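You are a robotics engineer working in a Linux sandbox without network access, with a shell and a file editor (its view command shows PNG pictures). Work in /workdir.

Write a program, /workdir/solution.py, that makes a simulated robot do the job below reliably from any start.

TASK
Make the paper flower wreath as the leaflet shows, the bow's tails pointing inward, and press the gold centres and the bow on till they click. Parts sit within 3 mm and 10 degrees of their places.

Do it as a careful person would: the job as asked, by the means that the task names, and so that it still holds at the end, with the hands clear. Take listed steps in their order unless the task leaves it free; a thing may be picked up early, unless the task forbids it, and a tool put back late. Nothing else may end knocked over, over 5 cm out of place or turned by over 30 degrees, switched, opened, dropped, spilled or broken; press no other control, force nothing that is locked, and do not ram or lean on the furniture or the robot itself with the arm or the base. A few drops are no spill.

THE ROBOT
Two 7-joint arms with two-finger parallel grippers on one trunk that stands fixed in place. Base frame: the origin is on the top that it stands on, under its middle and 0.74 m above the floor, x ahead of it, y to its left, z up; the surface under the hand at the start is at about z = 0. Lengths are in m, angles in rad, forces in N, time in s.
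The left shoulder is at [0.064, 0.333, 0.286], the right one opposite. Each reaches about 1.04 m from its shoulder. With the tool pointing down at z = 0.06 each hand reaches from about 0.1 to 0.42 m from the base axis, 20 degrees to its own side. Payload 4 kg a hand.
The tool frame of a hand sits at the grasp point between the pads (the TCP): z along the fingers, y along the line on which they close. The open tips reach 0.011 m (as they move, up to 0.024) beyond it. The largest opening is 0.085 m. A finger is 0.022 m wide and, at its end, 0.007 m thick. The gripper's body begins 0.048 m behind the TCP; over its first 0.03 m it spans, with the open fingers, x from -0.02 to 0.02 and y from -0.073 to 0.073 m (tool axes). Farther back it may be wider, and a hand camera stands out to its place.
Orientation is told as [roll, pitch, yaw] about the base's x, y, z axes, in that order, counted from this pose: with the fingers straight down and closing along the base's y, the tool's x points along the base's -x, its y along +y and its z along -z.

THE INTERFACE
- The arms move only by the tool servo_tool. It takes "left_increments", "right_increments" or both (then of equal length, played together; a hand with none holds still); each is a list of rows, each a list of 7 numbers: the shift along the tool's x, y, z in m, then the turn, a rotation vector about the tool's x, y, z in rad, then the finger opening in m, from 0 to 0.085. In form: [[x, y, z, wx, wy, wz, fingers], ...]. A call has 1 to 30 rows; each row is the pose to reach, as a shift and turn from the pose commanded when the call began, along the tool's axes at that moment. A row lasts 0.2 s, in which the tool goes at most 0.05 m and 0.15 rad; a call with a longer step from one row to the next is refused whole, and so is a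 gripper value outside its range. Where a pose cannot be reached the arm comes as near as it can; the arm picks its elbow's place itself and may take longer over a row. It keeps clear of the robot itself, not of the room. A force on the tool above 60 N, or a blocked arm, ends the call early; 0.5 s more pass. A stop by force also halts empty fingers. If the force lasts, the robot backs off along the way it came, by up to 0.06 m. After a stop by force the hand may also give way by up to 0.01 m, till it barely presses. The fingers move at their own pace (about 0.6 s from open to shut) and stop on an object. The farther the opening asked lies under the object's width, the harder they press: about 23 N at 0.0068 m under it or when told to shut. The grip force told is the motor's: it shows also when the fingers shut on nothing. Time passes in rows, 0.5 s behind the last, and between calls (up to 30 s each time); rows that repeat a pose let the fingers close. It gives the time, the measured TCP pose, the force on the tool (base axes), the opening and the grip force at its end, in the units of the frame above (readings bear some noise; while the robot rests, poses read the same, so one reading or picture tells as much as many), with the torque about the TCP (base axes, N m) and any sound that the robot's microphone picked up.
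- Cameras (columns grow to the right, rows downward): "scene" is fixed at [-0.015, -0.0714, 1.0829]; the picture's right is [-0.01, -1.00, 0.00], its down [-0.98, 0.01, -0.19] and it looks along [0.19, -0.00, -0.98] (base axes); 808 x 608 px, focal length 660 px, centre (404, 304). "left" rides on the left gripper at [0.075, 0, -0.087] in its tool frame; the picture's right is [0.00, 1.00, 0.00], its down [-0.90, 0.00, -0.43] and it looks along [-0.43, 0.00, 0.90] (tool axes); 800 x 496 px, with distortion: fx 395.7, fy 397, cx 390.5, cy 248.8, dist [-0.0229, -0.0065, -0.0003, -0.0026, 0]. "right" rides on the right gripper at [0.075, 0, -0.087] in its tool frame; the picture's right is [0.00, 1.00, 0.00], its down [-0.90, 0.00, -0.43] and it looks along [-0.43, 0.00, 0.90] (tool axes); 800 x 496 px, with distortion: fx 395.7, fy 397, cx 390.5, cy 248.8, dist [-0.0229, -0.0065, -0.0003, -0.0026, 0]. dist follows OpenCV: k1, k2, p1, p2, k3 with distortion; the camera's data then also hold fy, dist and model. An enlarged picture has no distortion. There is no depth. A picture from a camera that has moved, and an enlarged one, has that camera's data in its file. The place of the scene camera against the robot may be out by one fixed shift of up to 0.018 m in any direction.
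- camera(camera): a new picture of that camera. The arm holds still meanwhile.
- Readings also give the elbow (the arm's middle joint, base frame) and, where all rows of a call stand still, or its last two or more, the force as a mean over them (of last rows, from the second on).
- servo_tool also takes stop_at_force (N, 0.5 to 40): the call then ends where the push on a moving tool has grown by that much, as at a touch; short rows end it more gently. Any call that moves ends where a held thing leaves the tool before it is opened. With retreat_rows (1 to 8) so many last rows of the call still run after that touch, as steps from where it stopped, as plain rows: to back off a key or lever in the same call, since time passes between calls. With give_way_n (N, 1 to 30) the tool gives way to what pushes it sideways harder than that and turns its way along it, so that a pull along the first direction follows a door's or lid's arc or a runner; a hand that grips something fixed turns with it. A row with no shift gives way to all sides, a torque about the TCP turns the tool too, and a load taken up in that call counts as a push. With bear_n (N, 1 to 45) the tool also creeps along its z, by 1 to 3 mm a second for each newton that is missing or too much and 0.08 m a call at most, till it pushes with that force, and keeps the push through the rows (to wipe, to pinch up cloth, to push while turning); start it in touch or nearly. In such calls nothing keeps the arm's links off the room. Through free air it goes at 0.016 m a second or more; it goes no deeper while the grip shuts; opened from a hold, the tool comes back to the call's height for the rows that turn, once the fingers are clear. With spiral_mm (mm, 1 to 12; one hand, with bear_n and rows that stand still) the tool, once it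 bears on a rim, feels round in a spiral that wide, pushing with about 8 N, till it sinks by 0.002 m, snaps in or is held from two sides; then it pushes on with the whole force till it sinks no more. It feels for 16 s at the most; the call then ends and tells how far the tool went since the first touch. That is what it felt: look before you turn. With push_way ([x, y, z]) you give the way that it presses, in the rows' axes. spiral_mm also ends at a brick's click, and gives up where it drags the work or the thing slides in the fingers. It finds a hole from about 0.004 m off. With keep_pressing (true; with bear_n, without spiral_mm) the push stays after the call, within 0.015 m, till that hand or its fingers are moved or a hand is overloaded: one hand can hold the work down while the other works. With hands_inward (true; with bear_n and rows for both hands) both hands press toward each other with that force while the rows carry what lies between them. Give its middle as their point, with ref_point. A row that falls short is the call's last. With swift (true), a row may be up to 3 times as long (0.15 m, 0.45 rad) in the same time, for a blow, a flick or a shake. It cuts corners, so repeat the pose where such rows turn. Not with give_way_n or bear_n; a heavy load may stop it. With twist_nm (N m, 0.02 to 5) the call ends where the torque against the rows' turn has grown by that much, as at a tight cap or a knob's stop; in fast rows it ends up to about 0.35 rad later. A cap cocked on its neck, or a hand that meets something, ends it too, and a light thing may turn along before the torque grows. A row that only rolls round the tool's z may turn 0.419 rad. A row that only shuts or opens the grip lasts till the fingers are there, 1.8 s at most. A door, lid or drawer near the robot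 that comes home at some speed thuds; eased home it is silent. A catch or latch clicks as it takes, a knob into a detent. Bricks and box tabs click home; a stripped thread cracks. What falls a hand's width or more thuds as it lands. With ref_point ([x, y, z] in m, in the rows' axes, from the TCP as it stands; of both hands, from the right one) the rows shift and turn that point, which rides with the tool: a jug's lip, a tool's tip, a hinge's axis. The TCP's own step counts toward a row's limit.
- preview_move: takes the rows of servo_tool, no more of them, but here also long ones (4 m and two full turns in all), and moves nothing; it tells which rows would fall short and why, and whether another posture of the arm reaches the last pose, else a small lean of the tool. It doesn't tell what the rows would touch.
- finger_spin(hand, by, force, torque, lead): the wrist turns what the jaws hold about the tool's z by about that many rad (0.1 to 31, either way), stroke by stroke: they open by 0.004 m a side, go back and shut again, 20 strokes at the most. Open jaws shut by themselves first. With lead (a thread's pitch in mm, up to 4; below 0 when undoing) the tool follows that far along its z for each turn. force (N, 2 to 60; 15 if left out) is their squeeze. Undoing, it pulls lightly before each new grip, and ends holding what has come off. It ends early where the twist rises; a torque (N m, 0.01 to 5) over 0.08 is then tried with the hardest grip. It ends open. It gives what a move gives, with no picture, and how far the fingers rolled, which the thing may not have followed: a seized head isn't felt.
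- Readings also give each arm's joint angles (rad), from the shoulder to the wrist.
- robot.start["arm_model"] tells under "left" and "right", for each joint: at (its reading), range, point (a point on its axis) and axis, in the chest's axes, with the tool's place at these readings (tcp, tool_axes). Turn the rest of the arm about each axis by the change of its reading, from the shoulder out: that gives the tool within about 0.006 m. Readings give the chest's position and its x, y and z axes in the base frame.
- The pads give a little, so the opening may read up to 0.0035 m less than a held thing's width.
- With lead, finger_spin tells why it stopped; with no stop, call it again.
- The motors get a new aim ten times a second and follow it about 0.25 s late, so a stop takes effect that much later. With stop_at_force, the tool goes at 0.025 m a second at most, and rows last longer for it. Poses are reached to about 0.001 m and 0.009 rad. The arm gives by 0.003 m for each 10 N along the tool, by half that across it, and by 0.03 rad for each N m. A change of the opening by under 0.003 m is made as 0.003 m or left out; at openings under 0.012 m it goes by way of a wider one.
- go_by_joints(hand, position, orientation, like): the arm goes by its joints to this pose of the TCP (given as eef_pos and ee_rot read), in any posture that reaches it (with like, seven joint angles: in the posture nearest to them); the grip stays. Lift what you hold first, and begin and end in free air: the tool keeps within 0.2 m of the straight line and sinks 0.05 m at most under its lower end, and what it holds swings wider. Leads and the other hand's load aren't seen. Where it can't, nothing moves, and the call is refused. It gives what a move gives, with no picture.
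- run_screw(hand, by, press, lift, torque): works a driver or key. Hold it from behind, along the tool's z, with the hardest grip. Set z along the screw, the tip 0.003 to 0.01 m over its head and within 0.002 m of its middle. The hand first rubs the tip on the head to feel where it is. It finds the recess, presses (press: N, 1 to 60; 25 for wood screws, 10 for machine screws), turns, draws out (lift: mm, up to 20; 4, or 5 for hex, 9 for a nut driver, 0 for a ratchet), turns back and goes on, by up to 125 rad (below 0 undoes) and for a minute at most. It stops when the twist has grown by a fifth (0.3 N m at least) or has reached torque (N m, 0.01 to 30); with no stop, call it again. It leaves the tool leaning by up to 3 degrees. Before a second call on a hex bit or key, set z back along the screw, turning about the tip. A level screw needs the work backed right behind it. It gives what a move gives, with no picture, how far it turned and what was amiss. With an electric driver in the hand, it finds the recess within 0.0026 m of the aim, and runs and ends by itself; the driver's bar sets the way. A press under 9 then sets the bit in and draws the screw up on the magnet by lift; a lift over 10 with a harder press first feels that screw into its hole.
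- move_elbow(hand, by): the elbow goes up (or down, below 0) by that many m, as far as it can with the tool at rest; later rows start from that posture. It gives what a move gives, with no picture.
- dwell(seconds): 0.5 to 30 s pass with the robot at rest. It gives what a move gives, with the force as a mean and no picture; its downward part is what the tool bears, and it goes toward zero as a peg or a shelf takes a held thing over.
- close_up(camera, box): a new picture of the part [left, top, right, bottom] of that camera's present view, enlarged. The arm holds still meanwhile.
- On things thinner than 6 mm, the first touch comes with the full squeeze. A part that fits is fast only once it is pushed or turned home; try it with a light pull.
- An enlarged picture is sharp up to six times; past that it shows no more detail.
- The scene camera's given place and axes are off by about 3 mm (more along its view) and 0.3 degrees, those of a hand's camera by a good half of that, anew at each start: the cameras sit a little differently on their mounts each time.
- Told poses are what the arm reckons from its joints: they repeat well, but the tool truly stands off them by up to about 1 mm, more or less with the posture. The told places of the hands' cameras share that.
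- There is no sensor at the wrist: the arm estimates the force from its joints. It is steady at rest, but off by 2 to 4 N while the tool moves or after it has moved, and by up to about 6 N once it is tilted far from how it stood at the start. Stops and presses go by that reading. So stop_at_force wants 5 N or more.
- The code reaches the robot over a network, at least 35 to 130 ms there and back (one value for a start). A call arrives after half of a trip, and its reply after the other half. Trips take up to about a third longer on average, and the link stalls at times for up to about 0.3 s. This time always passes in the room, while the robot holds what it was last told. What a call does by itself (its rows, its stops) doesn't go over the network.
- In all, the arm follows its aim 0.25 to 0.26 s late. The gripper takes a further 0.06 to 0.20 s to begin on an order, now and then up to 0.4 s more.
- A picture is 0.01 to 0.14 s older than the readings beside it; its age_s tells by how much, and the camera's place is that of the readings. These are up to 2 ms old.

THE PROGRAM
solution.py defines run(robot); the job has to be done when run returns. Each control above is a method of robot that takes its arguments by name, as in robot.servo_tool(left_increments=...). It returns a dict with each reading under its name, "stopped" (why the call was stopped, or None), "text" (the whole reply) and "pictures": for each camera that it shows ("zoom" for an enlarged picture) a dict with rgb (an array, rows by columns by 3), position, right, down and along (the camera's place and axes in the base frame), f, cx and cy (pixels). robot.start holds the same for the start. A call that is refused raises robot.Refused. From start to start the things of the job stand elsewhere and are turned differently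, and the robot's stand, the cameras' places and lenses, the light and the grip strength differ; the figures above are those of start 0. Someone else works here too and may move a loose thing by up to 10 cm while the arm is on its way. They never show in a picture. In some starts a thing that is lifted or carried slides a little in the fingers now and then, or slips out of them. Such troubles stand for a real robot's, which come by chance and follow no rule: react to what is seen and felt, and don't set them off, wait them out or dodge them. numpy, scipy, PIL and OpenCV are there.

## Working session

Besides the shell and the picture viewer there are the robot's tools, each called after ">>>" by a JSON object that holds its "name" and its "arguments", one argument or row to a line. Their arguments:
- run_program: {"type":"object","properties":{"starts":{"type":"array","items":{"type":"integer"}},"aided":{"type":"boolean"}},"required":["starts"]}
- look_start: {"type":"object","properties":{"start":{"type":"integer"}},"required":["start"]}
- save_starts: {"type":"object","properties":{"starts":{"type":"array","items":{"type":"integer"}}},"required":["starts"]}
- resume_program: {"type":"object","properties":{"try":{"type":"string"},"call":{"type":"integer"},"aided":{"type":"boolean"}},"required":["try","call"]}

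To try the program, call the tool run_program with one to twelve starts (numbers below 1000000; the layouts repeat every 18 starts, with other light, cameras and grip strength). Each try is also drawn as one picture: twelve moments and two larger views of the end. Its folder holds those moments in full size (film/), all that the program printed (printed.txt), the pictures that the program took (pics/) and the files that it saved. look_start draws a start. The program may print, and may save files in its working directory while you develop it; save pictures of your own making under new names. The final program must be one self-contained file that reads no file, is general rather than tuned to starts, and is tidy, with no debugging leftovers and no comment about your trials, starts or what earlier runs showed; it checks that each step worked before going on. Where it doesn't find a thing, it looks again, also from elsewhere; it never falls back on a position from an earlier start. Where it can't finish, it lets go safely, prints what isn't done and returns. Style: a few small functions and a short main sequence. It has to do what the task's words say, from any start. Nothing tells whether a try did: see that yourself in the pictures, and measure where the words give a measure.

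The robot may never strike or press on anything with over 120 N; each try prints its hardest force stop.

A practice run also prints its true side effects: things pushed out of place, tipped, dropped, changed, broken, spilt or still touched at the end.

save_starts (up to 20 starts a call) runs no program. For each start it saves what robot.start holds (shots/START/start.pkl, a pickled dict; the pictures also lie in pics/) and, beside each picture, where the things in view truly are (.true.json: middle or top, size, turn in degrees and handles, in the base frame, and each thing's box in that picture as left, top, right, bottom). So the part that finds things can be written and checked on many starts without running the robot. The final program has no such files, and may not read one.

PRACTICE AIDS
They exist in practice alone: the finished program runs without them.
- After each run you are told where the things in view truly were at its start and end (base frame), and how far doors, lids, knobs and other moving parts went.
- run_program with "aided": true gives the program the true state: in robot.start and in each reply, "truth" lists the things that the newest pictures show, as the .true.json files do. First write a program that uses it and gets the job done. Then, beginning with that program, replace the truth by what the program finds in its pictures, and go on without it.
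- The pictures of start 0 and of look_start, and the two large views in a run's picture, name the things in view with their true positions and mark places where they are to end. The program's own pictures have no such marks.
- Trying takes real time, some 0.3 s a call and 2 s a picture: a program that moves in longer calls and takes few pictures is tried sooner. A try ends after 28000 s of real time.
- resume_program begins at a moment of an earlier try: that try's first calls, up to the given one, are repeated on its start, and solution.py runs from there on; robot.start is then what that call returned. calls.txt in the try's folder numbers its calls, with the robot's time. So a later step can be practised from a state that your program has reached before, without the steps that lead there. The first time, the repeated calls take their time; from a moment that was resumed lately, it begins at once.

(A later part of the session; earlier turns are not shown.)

View /workdir/v/scenes0.png

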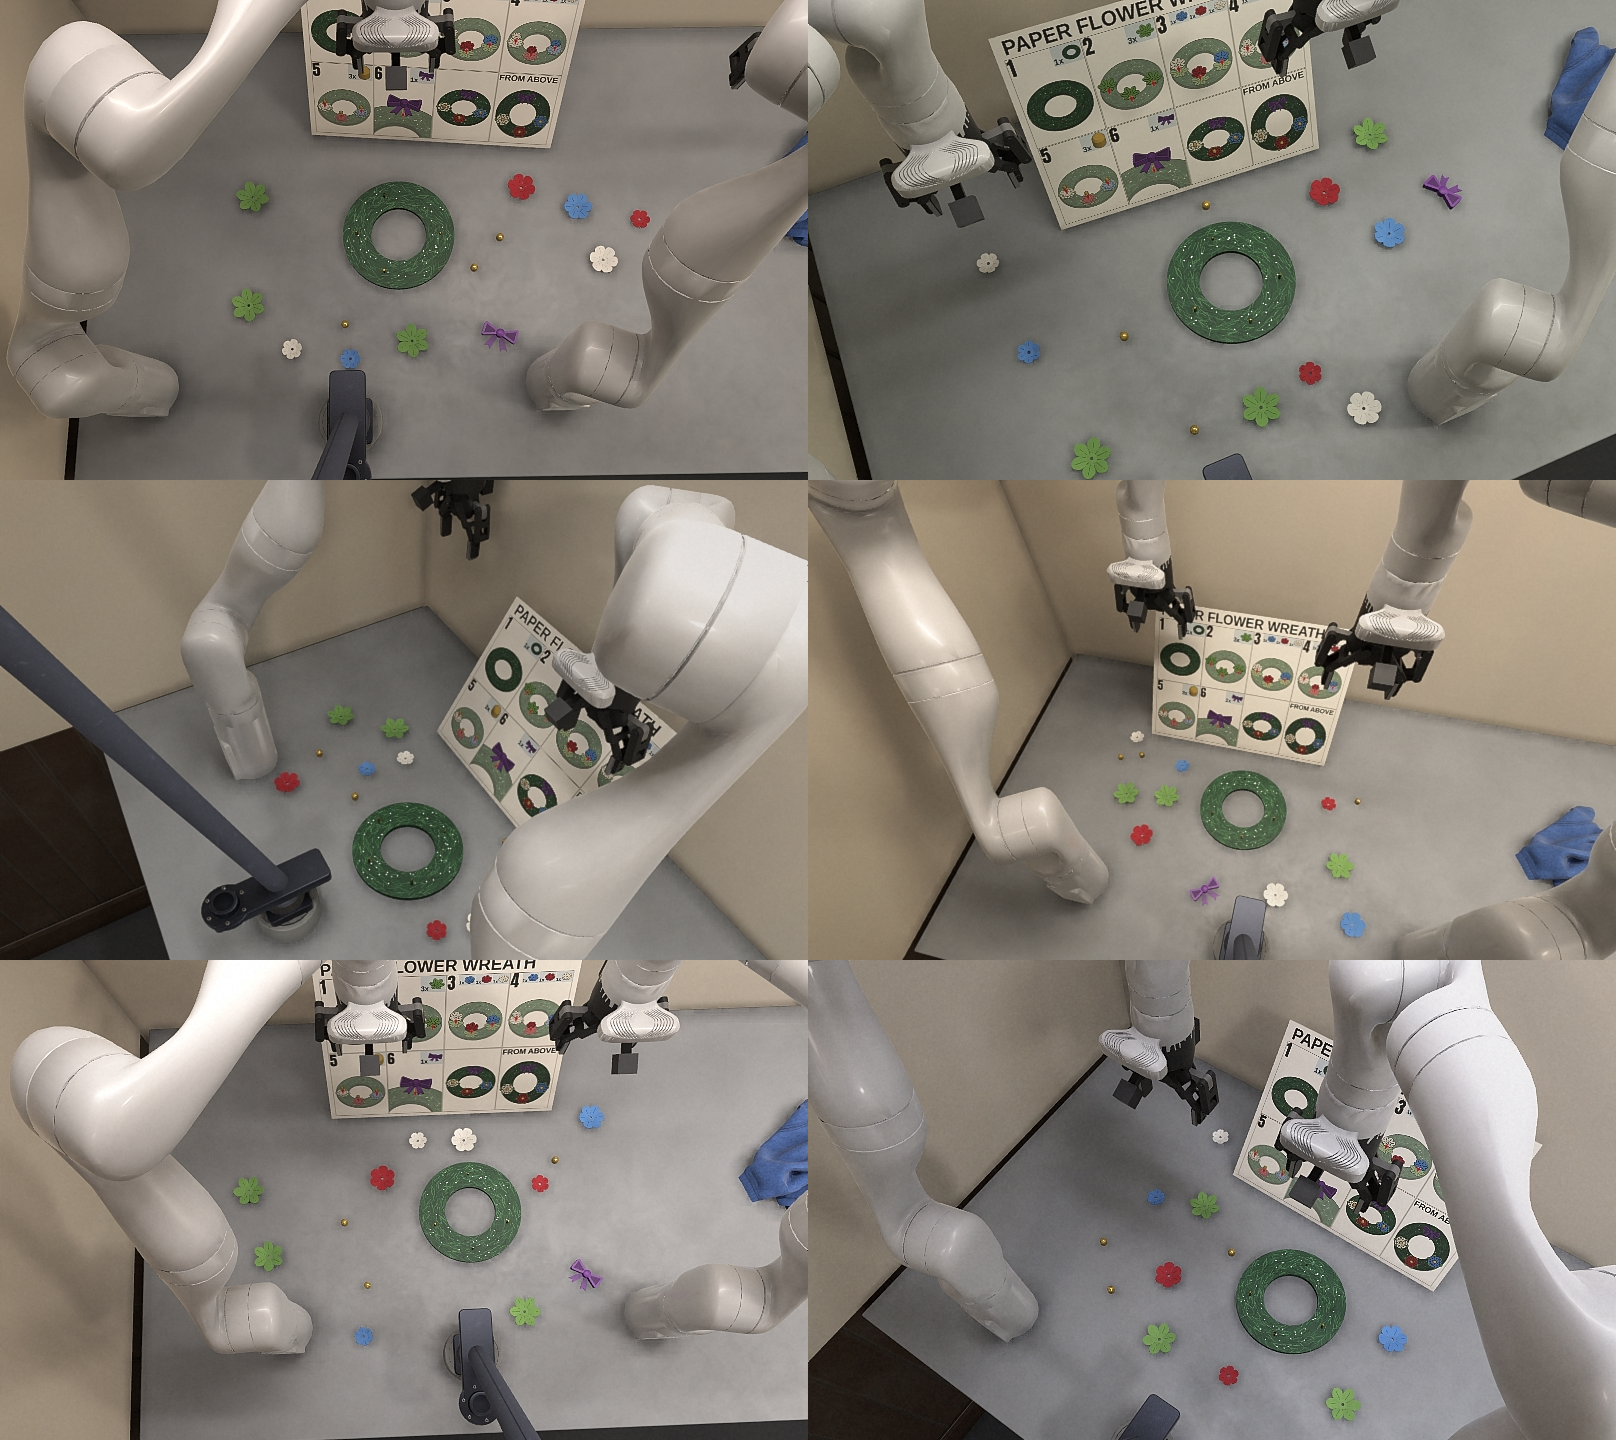

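View /workdir/v/scenes1.png

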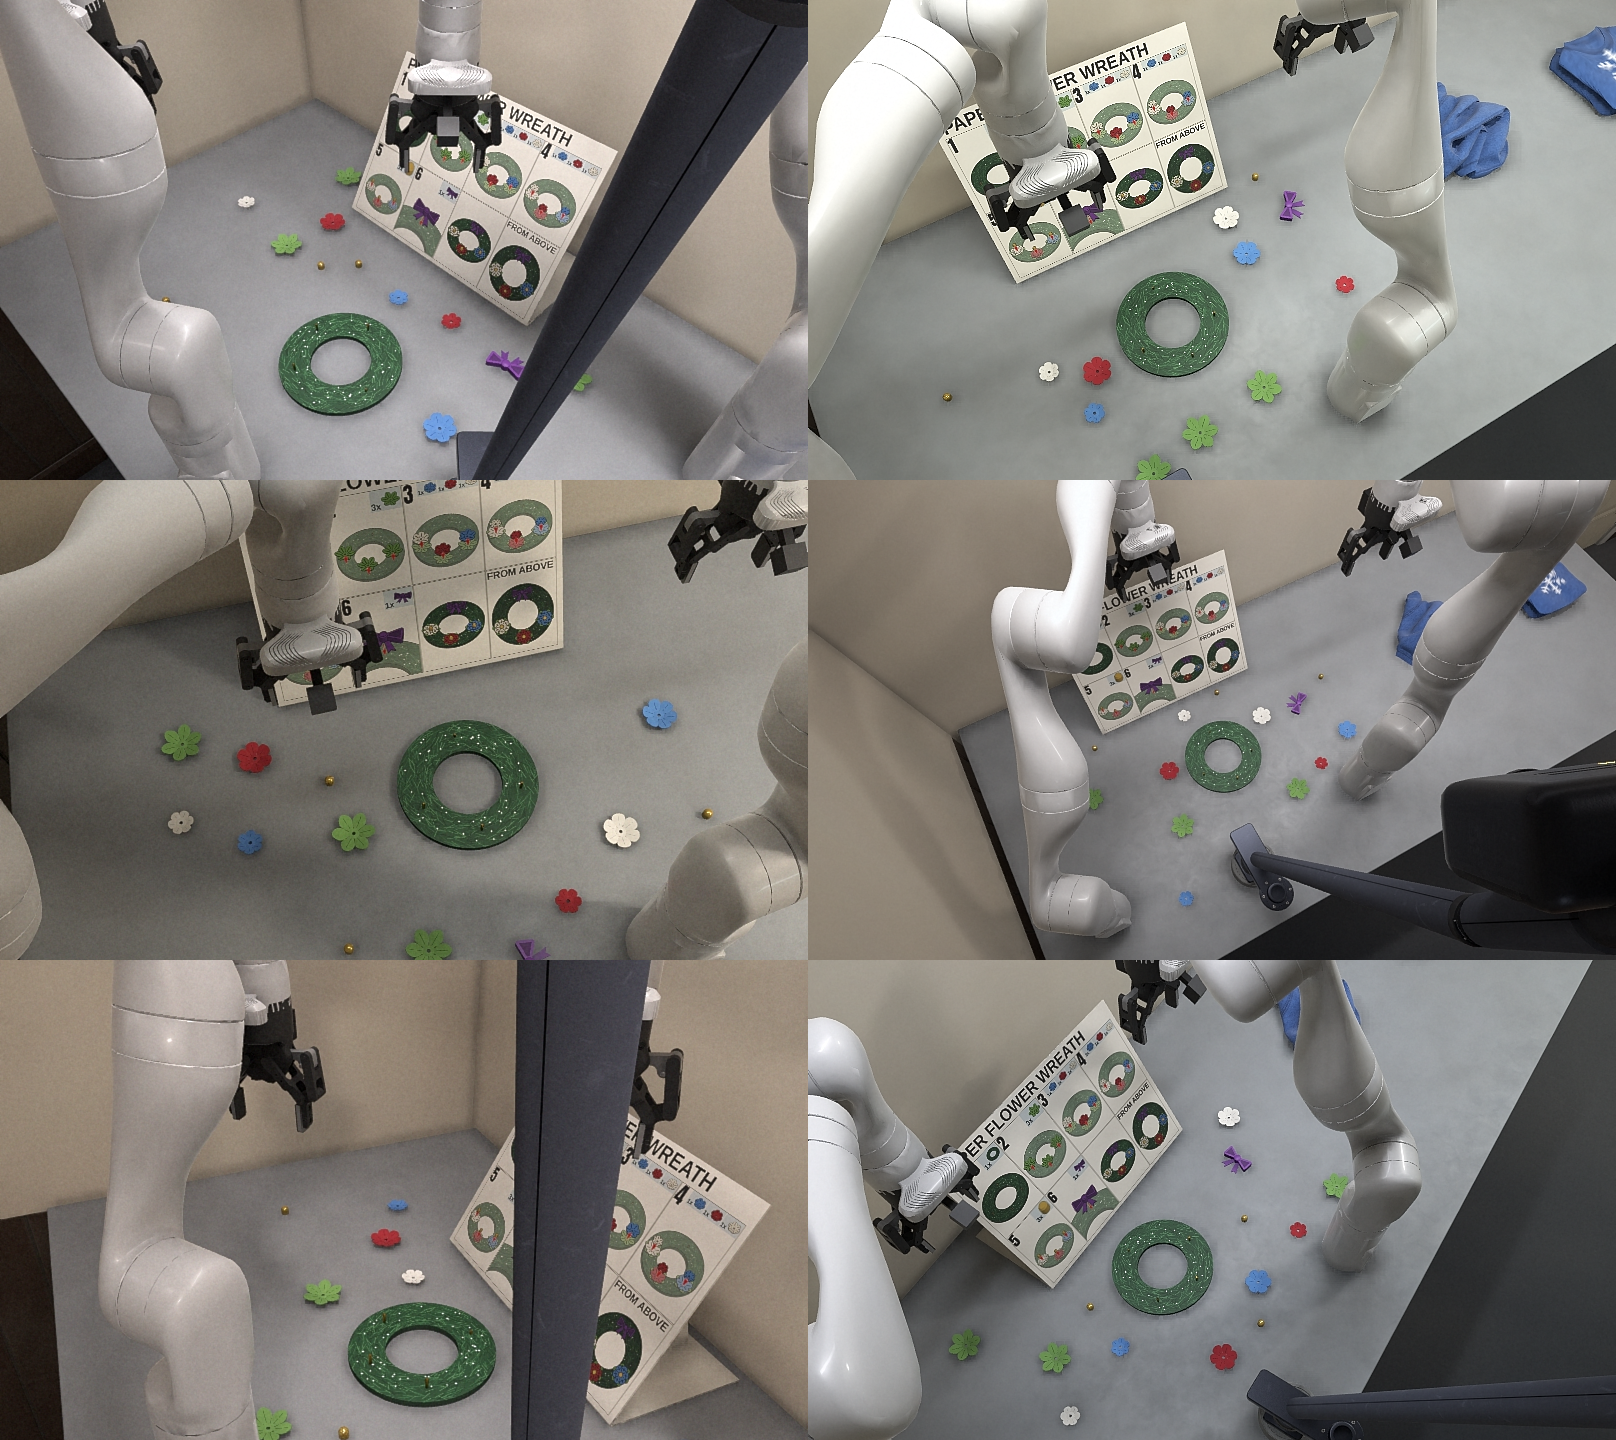

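View /workdir/v/scenes2.png

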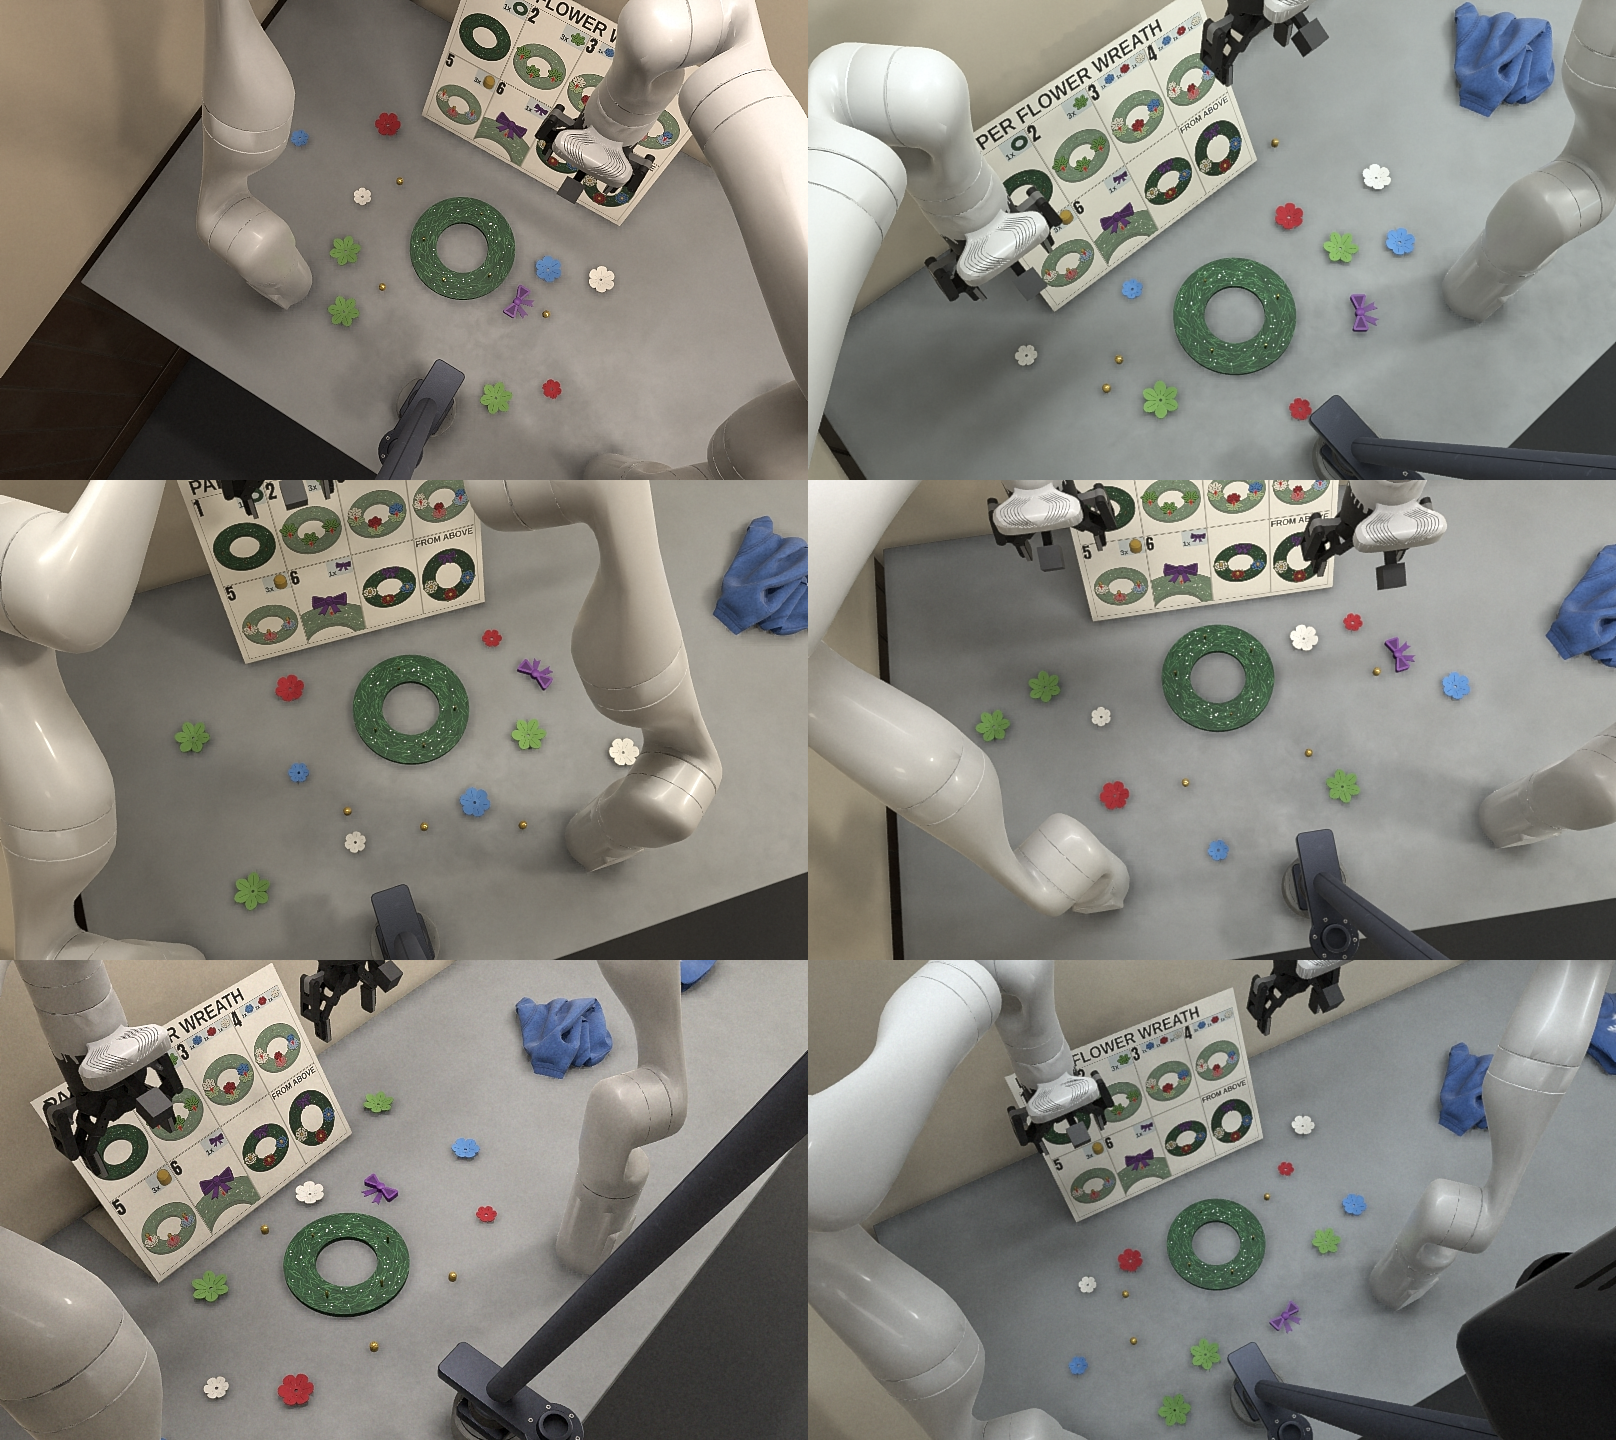

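```bash
cd /workdir; python3 -c "
import pickle,json
for i in range(18):
    s=pickle.load(open(f'shots/{i}/start.pkl','rb'))
    T={}
    for c in ('scene','left','right'):
        for t in json.load(open(f'shots/{i}/pics/000_{c}.true.json'))['things']:
            T[(t['name'],tuple(t['centre']))]=t
    print(i,'L',s['left_eef_pos'],s['left_ee_rot'],'R',s['right_eef_pos'],s['right_ee_rot'],'chest',s['chest position'],s['chest axes'][0],'cam',s['pictures']['scene']['position'],s['pictures']['scene']['f'],s['pictures']['scene']['rgb'].shape, s['pictures']['left']['f'],s['pictures']['left']['rgb'].shape)
    print('   ',len(T),'; '.join(f\"{k[0].replace('flower','').replace('rosette','')} {k[1][0]:.3f},{k[1][1]:.3f} {t.get('yaw','')}\" for k,t in T.items()))
"
```

```text
0 L [0.4529, -0.079, 0.3084] [0.0, 0.0, 0.002] R [0.456, -0.5987, 0.2502] [-0.001, 0.0, 0.002] chest [0.0002, 0.0001, 0.2857] [1.0, 0.0004, 0.0] cam [-0.015  -0.0714  1.0829] 659.5 (608, 808, 3) 395.7 (496, 800, 3)
    16 wreath ring 0.314,-0.079 179.0; leaf  0.195,0.174 9.0; large white  0.265,-0.426 17.0; small white  0.120,0.100 106.0; leaf  0.131,-0.099 125.0; large red  0.397,-0.293 -167.0; small red  0.337,-0.494 -157.0; leaf  0.385,0.172 138.0; large blue  0.360,-0.388 150.0; small blue  0.103,0.003 -93.0; gold  centre 0.255,-0.206 89.0; gold  centre 0.160,0.012 146.0; gold  centre 0.308,-0.252 145.0; purple paper bow 0.133,-0.242 -108.0; wreath leaflet 0.580,-0.145 -94.0; blue snowflake t-shirt 0.376,-0.796 
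1 L [0.4342, 0.151, 0.289] [0.0, 0.0, 0.002] R [0.4621, -0.2866, 0.2752] [0.0, 0.0, 0.0] chest [0.0, -0.0, 0.2859] [1.0, 0.0004, 0.0] cam [-0.0269  0.0539  1.0453] 755.3 (608, 808, 3) 395.7 (496, 800, 3)
    15 wreath ring 0.320,-0.120 -90.0; leaf  0.131,-0.085 100.0; large white  0.075,-0.217 -104.0; small white  0.486,0.204 7.0; leaf  0.464,-0.419 165.0; large red  0.400,-0.310 144.0; small red  0.149,-0.169 157.0; leaf  0.155,0.157 -29.0; large blue  0.300,-0.370 -88.0; small blue  0.332,0.190 -18.0; gold  centre 0.137,0.012 -137.0; gold  centre 0.301,0.056 156.0; gold  centre 0.449,-0.133 77.0; purple paper bow 0.334,-0.485 23.0; wreath leaflet 0.580,-0.129 -93.0
2 L [0.5449, 0.3933, 0.2839] [0.0, -0.002, 0.0] R [0.4479, -0.1021, 0.2597] [0.0, 0.002, 0.0] chest [0.0001, 0.0001, 0.2856] [1.0, 0.0004, 0.0] cam [-0.0488 -0.4454  0.8647] 583.8 (608, 808, 3) 395.7 (496, 800, 3)
    14 wreath ring 0.222,0.010 -94.0; leaf  0.335,0.266 30.0; large white  0.254,-0.167 168.0; small white  0.317,0.190 49.0; leaf  0.009,-0.203 -169.0; large red  0.095,0.245 -97.0; small red  0.189,-0.141 116.0; leaf  0.257,0.352 -100.0; large blue  0.350,-0.184 70.0; small blue  0.240,0.202 -106.0; gold  centre 0.192,0.154 -120.0; gold  centre 0.177,0.281 -174.0; gold  centre 0.376,-0.061 -23.0; wreath leaflet 0.505,0.011 -89.0
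3 L [0.5072, 0.2774, 0.2622] [-0.002, -0.002, 0.004] R [0.3652, -0.0891, 0.3434] [-0.001, 0.0, 0.002] chest [-0.0001, 0.0002, 0.2859] [1.0, 0.0004, 0.0] cam [-0.0882  0.0164  0.7919] 394.2 (608, 808, 3) 395.7 (496, 800, 3)
    15 wreath ring 0.285,0.049 -82.0; leaf  0.276,0.221 -149.0; large white  0.114,-0.049 41.0; small white  0.416,0.337 0.0; leaf  0.202,-0.169 -79.0; large red  0.175,0.248 116.0; small red  0.339,-0.134 18.0; leaf  0.262,0.312 51.0; large blue  0.092,-0.201 101.0; small blue  0.361,0.208 107.0; gold  centre 0.352,0.357 -24.0; gold  centre 0.369,0.310 155.0; gold  centre 0.359,-0.197 142.0; purple paper bow 0.087,0.084 -46.0; wreath leaflet 0.530,0.096 -90.0
4 L [0.4355, 0.149, 0.3164] [0.0, 0.0, 0.0] R [0.4282, -0.1676, 0.3082] [-0.002, 0.0, 0.001] chest [-0.0002, 0.0, 0.2859] [1.0, 0.0, 0.0] cam [-0.0042  0.1105  1.1248] 619.7 (608, 808, 3) 395.7 (496, 800, 3)
    15 wreath ring 0.262,-0.013 -90.0; leaf  0.318,0.398 153.0; large white  0.402,-0.009 -87.0; small white  0.405,0.078 -87.0; leaf  0.072,-0.102 -33.0; large red  0.334,0.148 54.0; small red  0.311,-0.148 -1.0; leaf  0.193,0.362 60.0; large blue  0.438,-0.255 -149.0; small blue  0.040,0.192 134.0; gold  centre 0.251,0.221 -75.0; gold  centre 0.132,0.182 109.0; gold  centre 0.356,-0.180 100.0; purple paper bow 0.131,-0.214 -133.0; wreath leaflet 0.551,0.030 -90.0
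5 L [0.4067, 0.2151, 0.2821] [0.0, 0.0, 0.002] R [0.3726, -0.05, 0.3426] [0.002, 0.0, 0.0] chest [-0.0, 0.0003, 0.2858] [1.0, 0.0, 0.0] cam [-0.0139 -0.1558  0.9712] 591.8 (608, 808, 3) 395.7 (496, 800, 3)
    15 wreath ring 0.347,-0.059 -82.0; leaf  0.163,0.089 130.0; large white  0.041,-0.104 -69.0; small white  0.562,0.231 -27.0; leaf  0.240,-0.221 0.0; large red  0.266,0.144 -148.0; small red  0.177,-0.042 -159.0; leaf  0.416,0.170 -15.0; large blue  0.382,-0.237 -175.0; small blue  0.381,0.256 22.0; gold  centre 0.188,0.212 -85.0; gold  centre 0.254,0.280 -103.0; gold  centre 0.365,0.076 176.0; purple paper bow 0.080,-0.236 -87.0; wreath leaflet 0.597,-0.048 -91.0
6 L [0.4064, 0.4773, 0.337] [0.0, 0.0, 0.0] R [0.3735, 0.045, 0.2877] [0.0, 0.0, -0.002] chest [0.0001, 0.0, 0.2857] [1.0, -0.0002, 0.0] cam [-0.3047  0.0896  0.7809] 621.6 (608, 808, 3) 395.7 (496, 800, 3)
    15 wreath ring 0.251,0.190 126.0; leaf  0.712,0.212 173.0; large white  -0.001,0.179 163.0; small white  0.632,0.405 -169.0; leaf  0.227,-0.163 -44.0; large red  0.575,0.231 143.0; small red  0.335,0.017 107.0; leaf  0.511,0.310 -91.0; large blue  0.137,0.041 135.0; small blue  0.385,0.104 125.0; gold  centre 0.371,0.493 -7.0; gold  centre 0.464,0.176 153.0; gold  centre 0.458,0.242 55.0; purple paper bow 0.254,-0.068 57.0; wreath leaflet 0.541,-0.020 -134.0
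7 L [0.375, -0.0306, 0.3314] [0.002, 0.0, 0.002] R [0.4906, -0.4929, 0.2638] [0.0, 0.0, 0.002] chest [-0.0001, 0.0, 0.2857] [1.0, 0.0004, 0.0] cam [-0.0831  0.0091  0.9987] 635.3 (608, 808, 3) 395.7 (496, 800, 3)
    16 wreath ring 0.310,-0.129 -91.0; leaf  0.124,-0.078 71.0; large white  0.444,-0.312 138.0; small white  0.334,0.088 164.0; leaf  0.138,-0.204 109.0; large red  0.296,0.019 -82.0; small red  0.225,-0.423 -144.0; leaf  0.105,0.015 86.0; large blue  0.363,-0.306 58.0; small blue  0.235,0.053 172.0; gold  centre 0.376,0.247 -48.0; gold  centre 0.104,0.149 -89.0; gold  centre 0.495,-0.405 35.0; purple paper bow 0.404,-0.431 -40.0; wreath leaflet 0.602,-0.141 -91.0; blue snowflake t-shirt 0.376,-0.796 
8 L [0.3754, 0.02, 0.2503] [0.0, 0.0, 0.0] R [0.4102, -0.4623, 0.2676] [0.0, 0.0, 0.002] chest [-0.0, 0.0, 0.2858] [1.0, 0.0004, 0.0] cam [-0.1016  0.0297  1.0143] 835.2 (608, 808, 3) 395.7 (496, 800, 3)
    16 wreath ring 0.330,-0.156 -91.0; leaf  0.484,0.209 -78.0; large white  0.214,-0.332 -68.0; small white  0.367,0.227 -90.0; leaf  0.123,-0.047 15.0; large red  0.437,0.116 62.0; small red  0.141,-0.234 134.0; leaf  0.297,0.009 -157.0; large blue  0.367,-0.445 63.0; small blue  0.317,0.143 -15.0; gold  centre 0.379,0.024 74.0; gold  centre 0.148,0.048 -21.0; gold  centre 0.209,-0.451 -31.0; purple paper bow 0.075,-0.170 -8.0; wreath leaflet 0.604,-0.141 -90.0; blue snowflake t-shirt 0.376,-0.796 
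9 L [0.5424, -0.0349, 0.3329] [0.0, 0.0, 0.002] R [0.3965, -0.4583, 0.3241] [0.0, -0.002, 0.002] chest [-0.0, 0.0001, 0.2858] [1.0, 0.0004, 0.0] cam [-0.0961  0.1401  1.022 ] 441.8 (608, 808, 3) 395.7 (496, 800, 3)
    16 wreath ring 0.270,-0.070 -90.0; leaf  0.159,0.100 25.0; large white  0.321,-0.210 39.0; small white  0.415,-0.035 -77.0; leaf  0.109,-0.189 109.0; large red  0.298,0.066 8.0; small red  0.138,-0.275 46.0; leaf  0.320,0.262 -5.0; large blue  0.184,-0.382 -92.0; small blue  0.006,0.168 131.0; gold  centre 0.440,0.204 101.0; gold  centre 0.435,-0.141 -161.0; gold  centre 0.347,-0.408 100.0; purple paper bow 0.314,-0.307 129.0; wreath leaflet 0.559,-0.040 -91.0; blue snowflake t-shirt 0.326,-0.746 
10 L [0.4327, 0.4652, 0.2644] [0.0, -0.002, -0.002] R [0.3707, 0.0643, 0.3403] [0.002, 0.002, -0.002] chest [-0.0001, -0.0001, 0.2859] [1.0, -0.0002, 0.0] cam [-0.3495 -0.0423  0.6776] 785.1 (608, 808, 3) 395.7 (496, 800, 3)
    14 wreath ring 0.370,0.235 -133.0; leaf  0.426,0.407 19.0; small white  0.514,0.306 104.0; leaf  0.180,0.350 -16.0; large red  0.589,0.382 156.0; small red  0.167,0.219 -44.0; leaf  0.368,0.523 -152.0; large blue  0.319,-0.105 88.0; small blue  0.688,0.405 -130.0; gold  centre 0.205,0.265 114.0; gold  centre 0.601,0.568 64.0; gold  centre 0.079,0.248 10.0; purple paper bow 0.281,-0.013 139.0; wreath leaflet 0.550,0.072 -134.0
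11 L [0.5385, 0.0705, 0.2973] [-0.002, 0.002, 0.0] R [0.5065, -0.3899, 0.2855] [0.0, -0.002, 0.002] chest [-0.0002, -0.0, 0.2858] [1.0, 0.0004, 0.0] cam [0.0452 0.1733 1.0187] 587.8 (608, 808, 3) 395.7 (496, 800, 3)
    15 wreath ring 0.334,-0.113 -82.0; leaf  0.395,0.132 24.0; large white  0.404,-0.464 71.0; small white  0.312,0.198 93.0; leaf  0.137,-0.439 74.0; large red  0.145,-0.028 42.0; small red  0.155,-0.315 -173.0; leaf  0.546,0.200 -123.0; large blue  0.166,-0.182 150.0; small blue  0.310,0.055 58.0; gold  centre 0.401,0.023 72.0; gold  centre 0.121,-0.117 -164.0; gold  centre 0.255,-0.280 148.0; purple paper bow 0.338,-0.378 168.0; wreath leaflet 0.571,-0.180 -91.0
12 L [0.4729, 0.5314, 0.3228] [0.0, 0.0, 0.0] R [0.3757, -0.0041, 0.2876] [0.0, 0.0, 0.004] chest [-0.0001, -0.0, 0.2859] [1.0, 0.0004, 0.0] cam [-0.0355  0.0208  1.058 ] 606.5 (608, 808, 3) 395.7 (496, 800, 3)
    15 wreath ring 0.277,0.092 -88.0; leaf  0.065,0.211 -68.0; large white  0.358,-0.149 146.0; small white  0.264,0.299 -146.0; leaf  0.078,-0.095 -167.0; large red  0.408,0.334 -2.0; small red  0.142,-0.170 42.0; leaf  0.160,0.269 75.0; large blue  0.324,-0.059 154.0; small blue  0.298,0.460 18.0; gold  centre 0.139,0.177 -114.0; gold  centre 0.325,0.256 18.0; gold  centre 0.251,-0.096 76.0; purple paper bow 0.243,-0.050 -1.0; wreath leaflet 0.556,0.082 -89.0
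13 L [0.4106, 0.2068, 0.2853] [-0.002, -0.002, 0.0] R [0.4268, -0.1727, 0.3321] [0.002, -0.002, -0.002] chest [-0.0, 0.0001, 0.2858] [1.0, 0.0004, 0.0] cam [0.0125 0.2245 1.0064] 685.9 (608, 808, 3) 395.7 (496, 800, 3)
    15 wreath ring 0.270,-0.020 -90.0; leaf  0.240,0.151 -156.0; large white  0.301,-0.360 -35.0; small white  0.425,0.264 -6.0; leaf  0.246,-0.224 -76.0; large red  0.341,-0.199 13.0; small red  0.096,0.002 -24.0; leaf  0.037,0.174 -95.0; large blue  0.192,-0.304 5.0; small blue  0.407,0.075 -46.0; gold  centre 0.329,0.161 105.0; gold  centre 0.306,0.202 166.0; gold  centre 0.460,-0.276 21.0; purple paper bow 0.141,-0.176 -40.0; wreath leaflet 0.551,-0.020 -90.0
14 L [0.5426, -0.0264, 0.3201] [0.0, 0.0, 0.002] R [0.4794, -0.3986, 0.2415] [0.0, 0.0, 0.0] chest [-0.0, 0.0, 0.2857] [1.0, 0.0004, 0.0] cam [-0.0174  0.0139  0.9888] 648.7 (608, 808, 3) 395.7 (496, 800, 3)
    15 wreath ring 0.353,-0.126 -92.0; leaf  0.145,0.195 40.0; large white  0.176,-0.428 -166.0; small white  0.169,0.025 94.0; leaf  0.251,-0.293 75.0; large red  0.449,0.053 -88.0; small red  0.432,-0.297 -166.0; leaf  0.414,0.224 -49.0; large blue  0.172,-0.172 -121.0; small blue  0.305,0.078 12.0; gold  centre 0.159,-0.084 56.0; gold  centre 0.220,0.023 -180.0; gold  centre 0.114,-0.231 -12.0; purple paper bow 0.351,-0.349 32.0; wreath leaflet 0.604,-0.102 -92.0
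15 L [0.4642, 0.2828, 0.2952] [0.002, -0.002, 0.0] R [0.3683, -0.0779, 0.3225] [0.0, 0.0, 0.0] chest [-0.0002, -0.0001, 0.2859] [1.0, 0.0004, 0.0] cam [-0.0617  0.156   1.0626] 671.9 (608, 808, 3) 395.7 (496, 800, 3)
    15 wreath ring 0.369,0.094 99.0; leaf  0.342,0.475 -148.0; large white  0.417,-0.063 -53.0; small white  0.331,0.297 -125.0; leaf  0.152,-0.077 -177.0; large red  0.194,0.291 31.0; small red  0.434,-0.152 -171.0; leaf  0.397,0.384 -118.0; large blue  0.292,-0.299 56.0; small blue  0.080,0.139 -27.0; gold  centre 0.216,-0.033 -161.0; gold  centre 0.197,0.174 3.0; gold  centre 0.338,-0.173 66.0; purple paper bow 0.364,-0.223 9.0; wreath leaflet 0.601,0.080 -90.0
16 L [0.4432, 0.1219, 0.3162] [-0.002, 0.0, -0.002] R [0.4788, -0.2581, 0.261] [0.0, -0.002, 0.0] chest [0.0001, -0.0, 0.2859] [1.0, 0.0, 0.0] cam [-0.1687  0.369   0.8914] 734.5 (608, 808, 3) 395.7 (496, 800, 3)
    15 wreath ring 0.320,-0.070 -90.0; leaf  0.440,0.095 -95.0; large white  0.461,-0.132 78.0; small white  0.309,0.197 -129.0; leaf  0.521,-0.367 -121.0; large red  0.226,0.130 -72.0; small red  0.218,-0.286 106.0; leaf  0.117,0.186 -174.0; large blue  0.332,-0.379 -84.0; small blue  0.302,0.305 90.0; gold  centre 0.191,0.012 -126.0; gold  centre 0.460,-0.033 22.0; gold  centre 0.182,-0.154 38.0; purple paper bow 0.382,-0.208 177.0; wreath leaflet 0.601,-0.070 -90.0
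17 L [0.4516, 0.0871, 0.279] [0.0, 0.0, 0.0] R [0.4556, -0.2976, 0.3248] [0.0, -0.004, -0.002] chest [0.0001, 0.0, 0.2857] [1.0, 0.0004, 0.0] cam [-0.0794  0.1387  0.9949] 566.3 (608, 808, 3) 395.7 (496, 800, 3)
    15 wreath ring 0.293,-0.078 -94.0; leaf  0.112,0.044 -19.0; large white  0.441,-0.369 118.0; small white  0.335,0.174 -122.0; leaf  0.194,-0.265 -51.0; large red  0.341,0.083 -72.0; small red  0.369,-0.283 -70.0; leaf  0.053,0.137 130.0; large blue  0.234,-0.358 104.0; small blue  0.204,0.251 -60.0; gold  centre 0.284,0.120 147.0; gold  centre 0.196,0.146 169.0; gold  centre 0.333,-0.216 -2.0; purple paper bow 0.096,-0.119 -74.0; wreath leaflet 0.556,-0.072 -91.0
```

>>> {"name": "look_start", "arguments": {
  "start": 1
}}

```text
time_s: 0.0
left_eef_pos: [0.4342, 0.151, 0.289]
left_ee_rot: [0.0, 0.0, 0.002]
left_contact_force: [0.0, 0.0, 0.0]
left_ft_torque: [0.0, 0.0, 0.0]
left_grip_width: 0.085
left_grasp_force: 0.0
left_joint angles: [-0.037, 0.347, -0.665, 1.576, 0.22, 1.293, 2.48]
left_elbow: [0.199, 0.3421, 0.683]
right_eef_pos: [0.4621, -0.2866, 0.2752]
right_ee_rot: [0.0, 0.0, 0.0]
right_contact_force: [0.0, 0.0, 0.0]
right_ft_torque: [0.0, 0.0, 0.0]
right_grip_width: 0.085
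right_grasp_force: 0.1
right_joint angles: [-0.737, 0.698, -1.487, 1.632, 0.7, 1.47, 2.332]
right_elbow: [0.249, -0.5171, 0.6121]
chest position: [0.0, -0.0, 0.2859]
chest axes: [[1.0, 0.0004, 0.0], [-0.0004, 1.0, 0.0], [0.0, 0.0, 1.0]]
pictures: runs/002_start1/pics/000_scene.png, runs/002_start1/pics/000_right.png, runs/002_start1/pics/000_left.png
```

```bash
cd /workdir; cat > lib0.py <<'EOF'
import numpy as np, cv2
from scipy.spatial.transform import Rotation as Rot
R0=np.diag([-1.,1,-1])
def down(yaw=0,pitch=0,roll=0): return Rot.from_euler('xyz',[roll,pitch,yaw]).as_matrix()@R0
class Arm:
    def __init__(s,robot,side):
        s.robot=robot; s.side=side; s.last=robot.start
        s.p=np.array(robot.start[side+'_eef_pos']); r=robot.start[side+'_ee_rot']
        s.R=down(r[2],r[1],r[0]); s.g=min(0.085,robot.start[side+'_grip_width'])
    def go(s,p=None,R=None,g=None,step=0.04,turn=0.13,hold=1,**kw):
        p=s.p if p is None else np.array(p,float); R=s.R if R is None else R; g=s.g if g is None else g
        while True:
            d=s.R.T@(p-s.p); w=Rot.from_matrix(s.R.T@R).as_rotvec()
            n=max(1,int(np.ceil(max(np.linalg.norm(d)/step,np.linalg.norm(w)/turn))))
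            m=min(n,30-hold)
            rows=[[*(d*k/n),*(w*k/n),g] for k in range(1,m+1)]
            rows+=[rows[-1]]*hold
            r=s.robot.servo_tool(**{s.side+'_increments':[[float(x) for x in q] for q in rows]},**kw)
            s.p=s.p+s.R@(d*m/n); s.R=s.R@Rot.from_rotvec(w*m/n).as_matrix(); s.g=g; s.last=r
            print(s.side,'cmd',s.p.round(4),'got',r[s.side+'_eef_pos'],r[s.side+'_ee_rot'],'F',r[s.side+'_contact_force'],'w',r[s.side+'_grip_width'],r[s.side+'_grasp_force'],r['stopped'],'t',r['time_s'])
            if m==n or r['stopped']: return r
def project(c,P):
    d=np.array(P)-c['position']; z=d@c['along']
    return np.array([c['cx']+c['f']*(d@c['right'])/z,c['cy']+c.get('fy',c['f'])*(d@c['down'])/z])
EOF
cat > e1.py <<'EOF'
def run(robot):
    print(robot.start.keys()); 
    T=robot.start['truth']; print(T)
    L=Arm(robot,'left'); R=Arm(robot,'right')
    r=L.go([0.35,0.45,0.33]); print(r['text']); print(r['pictures'].keys())
    R.go([0.35,-0.55,0.33])
    r=robot.camera(camera='scene'); print(r['text'])
    c=r['pictures']['scene']
    r=robot.close_up(camera='scene',box=[170,0,370,150]); print(r['text']); print({k:(v if k!='rgb' else v.shape) for k,v in r['pictures']['zoom'].items()})
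    robot.close_up(camera='scene',box=[330,0,530,150])
    robot.close_up(camera='scene',box=[220,110,420,240])
    robot.close_up(camera='scene',box=[380,60,530,180])
    robot.close_up(camera='scene',box=[350,210,500,350])
    # leaflet with the left hand
    L.go([0.38,-0.02,0.25],down(0,-0.3)); robot.camera(camera='left')
    robot.close_up(camera='left',box=[200,0,600,300])
    L.go([0.38,-0.22,0.25],down(0,-0.3)); robot.camera(camera='left')
    robot.close_up(camera='left',box=[200,0,600,300])
    L.go([0.37,-0.12,0.12],down(0)); robot.camera(camera='left')
    robot.close_up(camera='left',box=[200,0,600,300])
    L.go([0.301,0.056,0.06],down(0)); robot.camera(camera='left')
    robot.close_up(camera='left',box=[330,190,460,290])
    L.go([0.332,0.19,0.06],down(0)); robot.camera(camera='left')
    robot.close_up(camera='left',box=[310,180,470,300])
    L.go([0.3,0.3,0.25],down(0))
    R.go([0.334,-0.485,0.06],down(0)); robot.camera(camera='right')
    robot.close_up(camera='right',box=[290,160,490,320])
    R.go([0.3,-0.37,0.06],down(0)); robot.camera(camera='right')
    robot.close_up(camera='right',box=[290,160,490,320])
    R.go([0.464,-0.419,0.06],down(0)); robot.camera(camera='right')
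    robot.close_up(camera='right',box=[290,160,490,320])
EOF
cat lib0.py e1.py > solution.py
```

```text
(no output)
```

>>> {"name": "run_program", "arguments": {
  "starts": [1],
  "aided": true
}}

```text
start 1: the program ran to its end; ended at 21 s after 33 calls; force stops 0; side effects: none; picture: runs/003_start1/film.png
truly, at the start (base frame, m): wreath ring middle [0.32, -0.12, 0.012], turned -90.0 degrees; leaf rosette middle [0.131, -0.085, 0.005], turned 100.0 degrees; large white flower middle [0.075, -0.217, 0.004], turned -104.0 degrees; small white flower middle [0.486, 0.204, 0.003], turned 7.0 degrees; leaf rosette middle [0.464, -0.419, 0.005], turned 165.0 degrees; large red flower middle [0.4, -0.31, 0.004], turned 144.0 degrees; small red flower middle [0.149, -0.169, 0.003], turned 157.0 degrees; leaf rosette middle [0.155, 0.157, 0.005], turned -29.0 degrees; large blue flower middle [0.3, -0.37, 0.004], turned -88.0 degrees; small blue flower middle [0.332, 0.19, 0.003], turned -18.0 degrees; gold flower centre middle [0.137, 0.012, 0.006], turned -137.0 degrees; gold flower centre middle [0.301, 0.056, 0.006], turned 156.0 degrees; gold flower centre middle [0.449, -0.133, 0.006], turned 77.0 degrees; purple paper bow middle [0.334, -0.485, 0.006], turned 23.0 degrees; wreath leaflet middle [0.58, -0.129, 0.133], turned -93.0 degrees
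truly, at the end (base frame, m): wreath ring middle [0.32, -0.12, 0.012], turned -90.0 degrees; leaf rosette middle [0.131, -0.085, 0.005], turned 100.0 degrees; large white flower middle [0.075, -0.217, 0.004], turned -104.0 degrees; small white flower middle [0.486, 0.204, 0.003], turned 7.0 degrees; leaf rosette middle [0.464, -0.419, 0.005], turned 165.0 degrees; large red flower middle [0.4, -0.31, 0.004], turned 144.0 degrees; small red flower middle [0.149, -0.169, 0.003], turned 157.0 degrees; leaf rosette middle [0.155, 0.157, 0.005], turned -29.0 degrees; large blue flower middle [0.3, -0.37, 0.004], turned -88.0 degrees; small blue flower middle [0.332, 0.19, 0.003], turned -18.0 degrees; gold flower centre middle [0.137, 0.012, 0.006], turned -137.0 degrees; gold flower centre middle [0.301, 0.056, 0.006], turned 156.0 degrees; gold flower centre middle [0.449, -0.133, 0.006], turned 77.0 degrees; purple paper bow middle [0.334, -0.485, 0.006], turned 23.0 degrees; wreath leaflet middle [0.58, -0.129, 0.133], turned -93.0 degrees; blue snowflake t-shirt middle [0.376, -0.796, 0.024], its own corners (two of the hem, then the upper outer ends) [[0.353, -0.781, 0.002], [0.298, -0.754, 0.003], [0.314, -0.738, 0.004], [0.444, -0.819, 0.001]], the middle of its top edge [0.342, -0.681, 0.002], 26% lying open
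 the tool's z of: [1.047, -6.283]
the left upper arm leant on something, up to 37 N
chest position: [0.0, -0.0, 0.2859]
chest axes: [[1.0, 0.0001, 0.0001], [-0.0001, 1.0, 0.0001], [-0.0001, -0.0001, 1.0]]
hardest press of base, trunk or arm so far: 31 N
stops so far: 1
stopped in row 8 (left hand): the arm was blocked; the commanded pose is now the measured one
dict_keys([])
right cmd [ 0.35 -0.55  0.33] got [0.3495, -0.5502, 0.3295] [0.002, 0.0, 0.0] F [1.0, 1.1, -1.2] w 0.085 0.1 None t 5.6
taken
4.04 times; it has an f, cx and cy of its own
{'position': array([-0.0269,  0.0539,  1.0453]), 'right': array([-0.3804, -0.9248,  0.    ]), 'down': array([-0.875 ,  0.3599, -0.3237]), 'along': array([ 0.2994, -0.1231, -0.9462]), 'f': 3051.6, 'cx': 945.4, 'cy': 1228.2, 'age_s': 0.031, 'rgb': (608, 808, 3)}
left cmd [ 0.38 -0.02  0.25] got [0.3718, 0.3515, 0.3188] [0.043, -0.032, 0.002] F [-0.6, 0.6, 2.1] w 0.085 0.0 stopped in row 3 (left hand): the arm was blocked (upper arm on something outside); the commanded pose is now the measured one t 7.4
left cmd [ 0.38 -0.22  0.25] got [0.3728, 0.1516, 0.3101] [0.042, -0.028, 0.002] F [-0.9, 0.8, 1.3] w 0.085 0.0 None t 9.4
left cmd [ 0.37 -0.12  0.12] got [0.3517, 0.1981, 0.2587] [0.045, 0.101, 0.004] F [0.2, 1.2, 2.1] w 0.085 0.1 stopped in row 4 (left hand): the arm was blocked (upper arm on something outside); the commanded pose is now the measured one t 11.0
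left cmd [0.301 0.056 0.06 ] got [0.3492, 0.1982, 0.2577] [0.047, 0.105, -0.007] F [-0.7, -0.3, 0.9] w 0.085 0.1 stopped in row 2 (left hand): the arm was blocked (upper arm on something outside); the commanded pose is now the measured one t 12.1
left cmd [0.332 0.19  0.06 ] got [0.3482, 0.198, 0.2587] [0.047, 0.105, -0.02] F [-1.0, 0.2, 0.6] w 0.085 0.1 stopped in row 2 (left hand): the arm was blocked (upper arm on something outside); the commanded pose is now the measured one t 13.2
left cmd [0.3  0.3  0.25] got [0.3451, 0.2092, 0.2864] [0.056, 0.098, -0.036] F [-0.3, 0.2, 0.8] w 0.085 0.0 stopped in row 3 (left hand): the arm was blocked; the commanded pose is now the measured one t 14.5
right cmd [ 0.334 -0.485  0.06 ] got [0.3333, -0.4839, 0.0592] [0.002, 0.0, 0.0] F [0.3, -0.3, -0.1] w 0.085 0.1 None t 16.7
right cmd [ 0.3  -0.37  0.06] got [0.2999, -0.3697, 0.059] [-0.002, -0.001, 0.0] F [1.1, -0.3, 0.2] w 0.085 0.0 None t 18.3
right cmd [ 0.464 -0.419  0.06 ] got [0.4639, -0.4188, 0.0589] [0.002, 0.002, 0.0] F [0.5, -0.3, -0.3] w 0.085 0.0 None t 20.3
```

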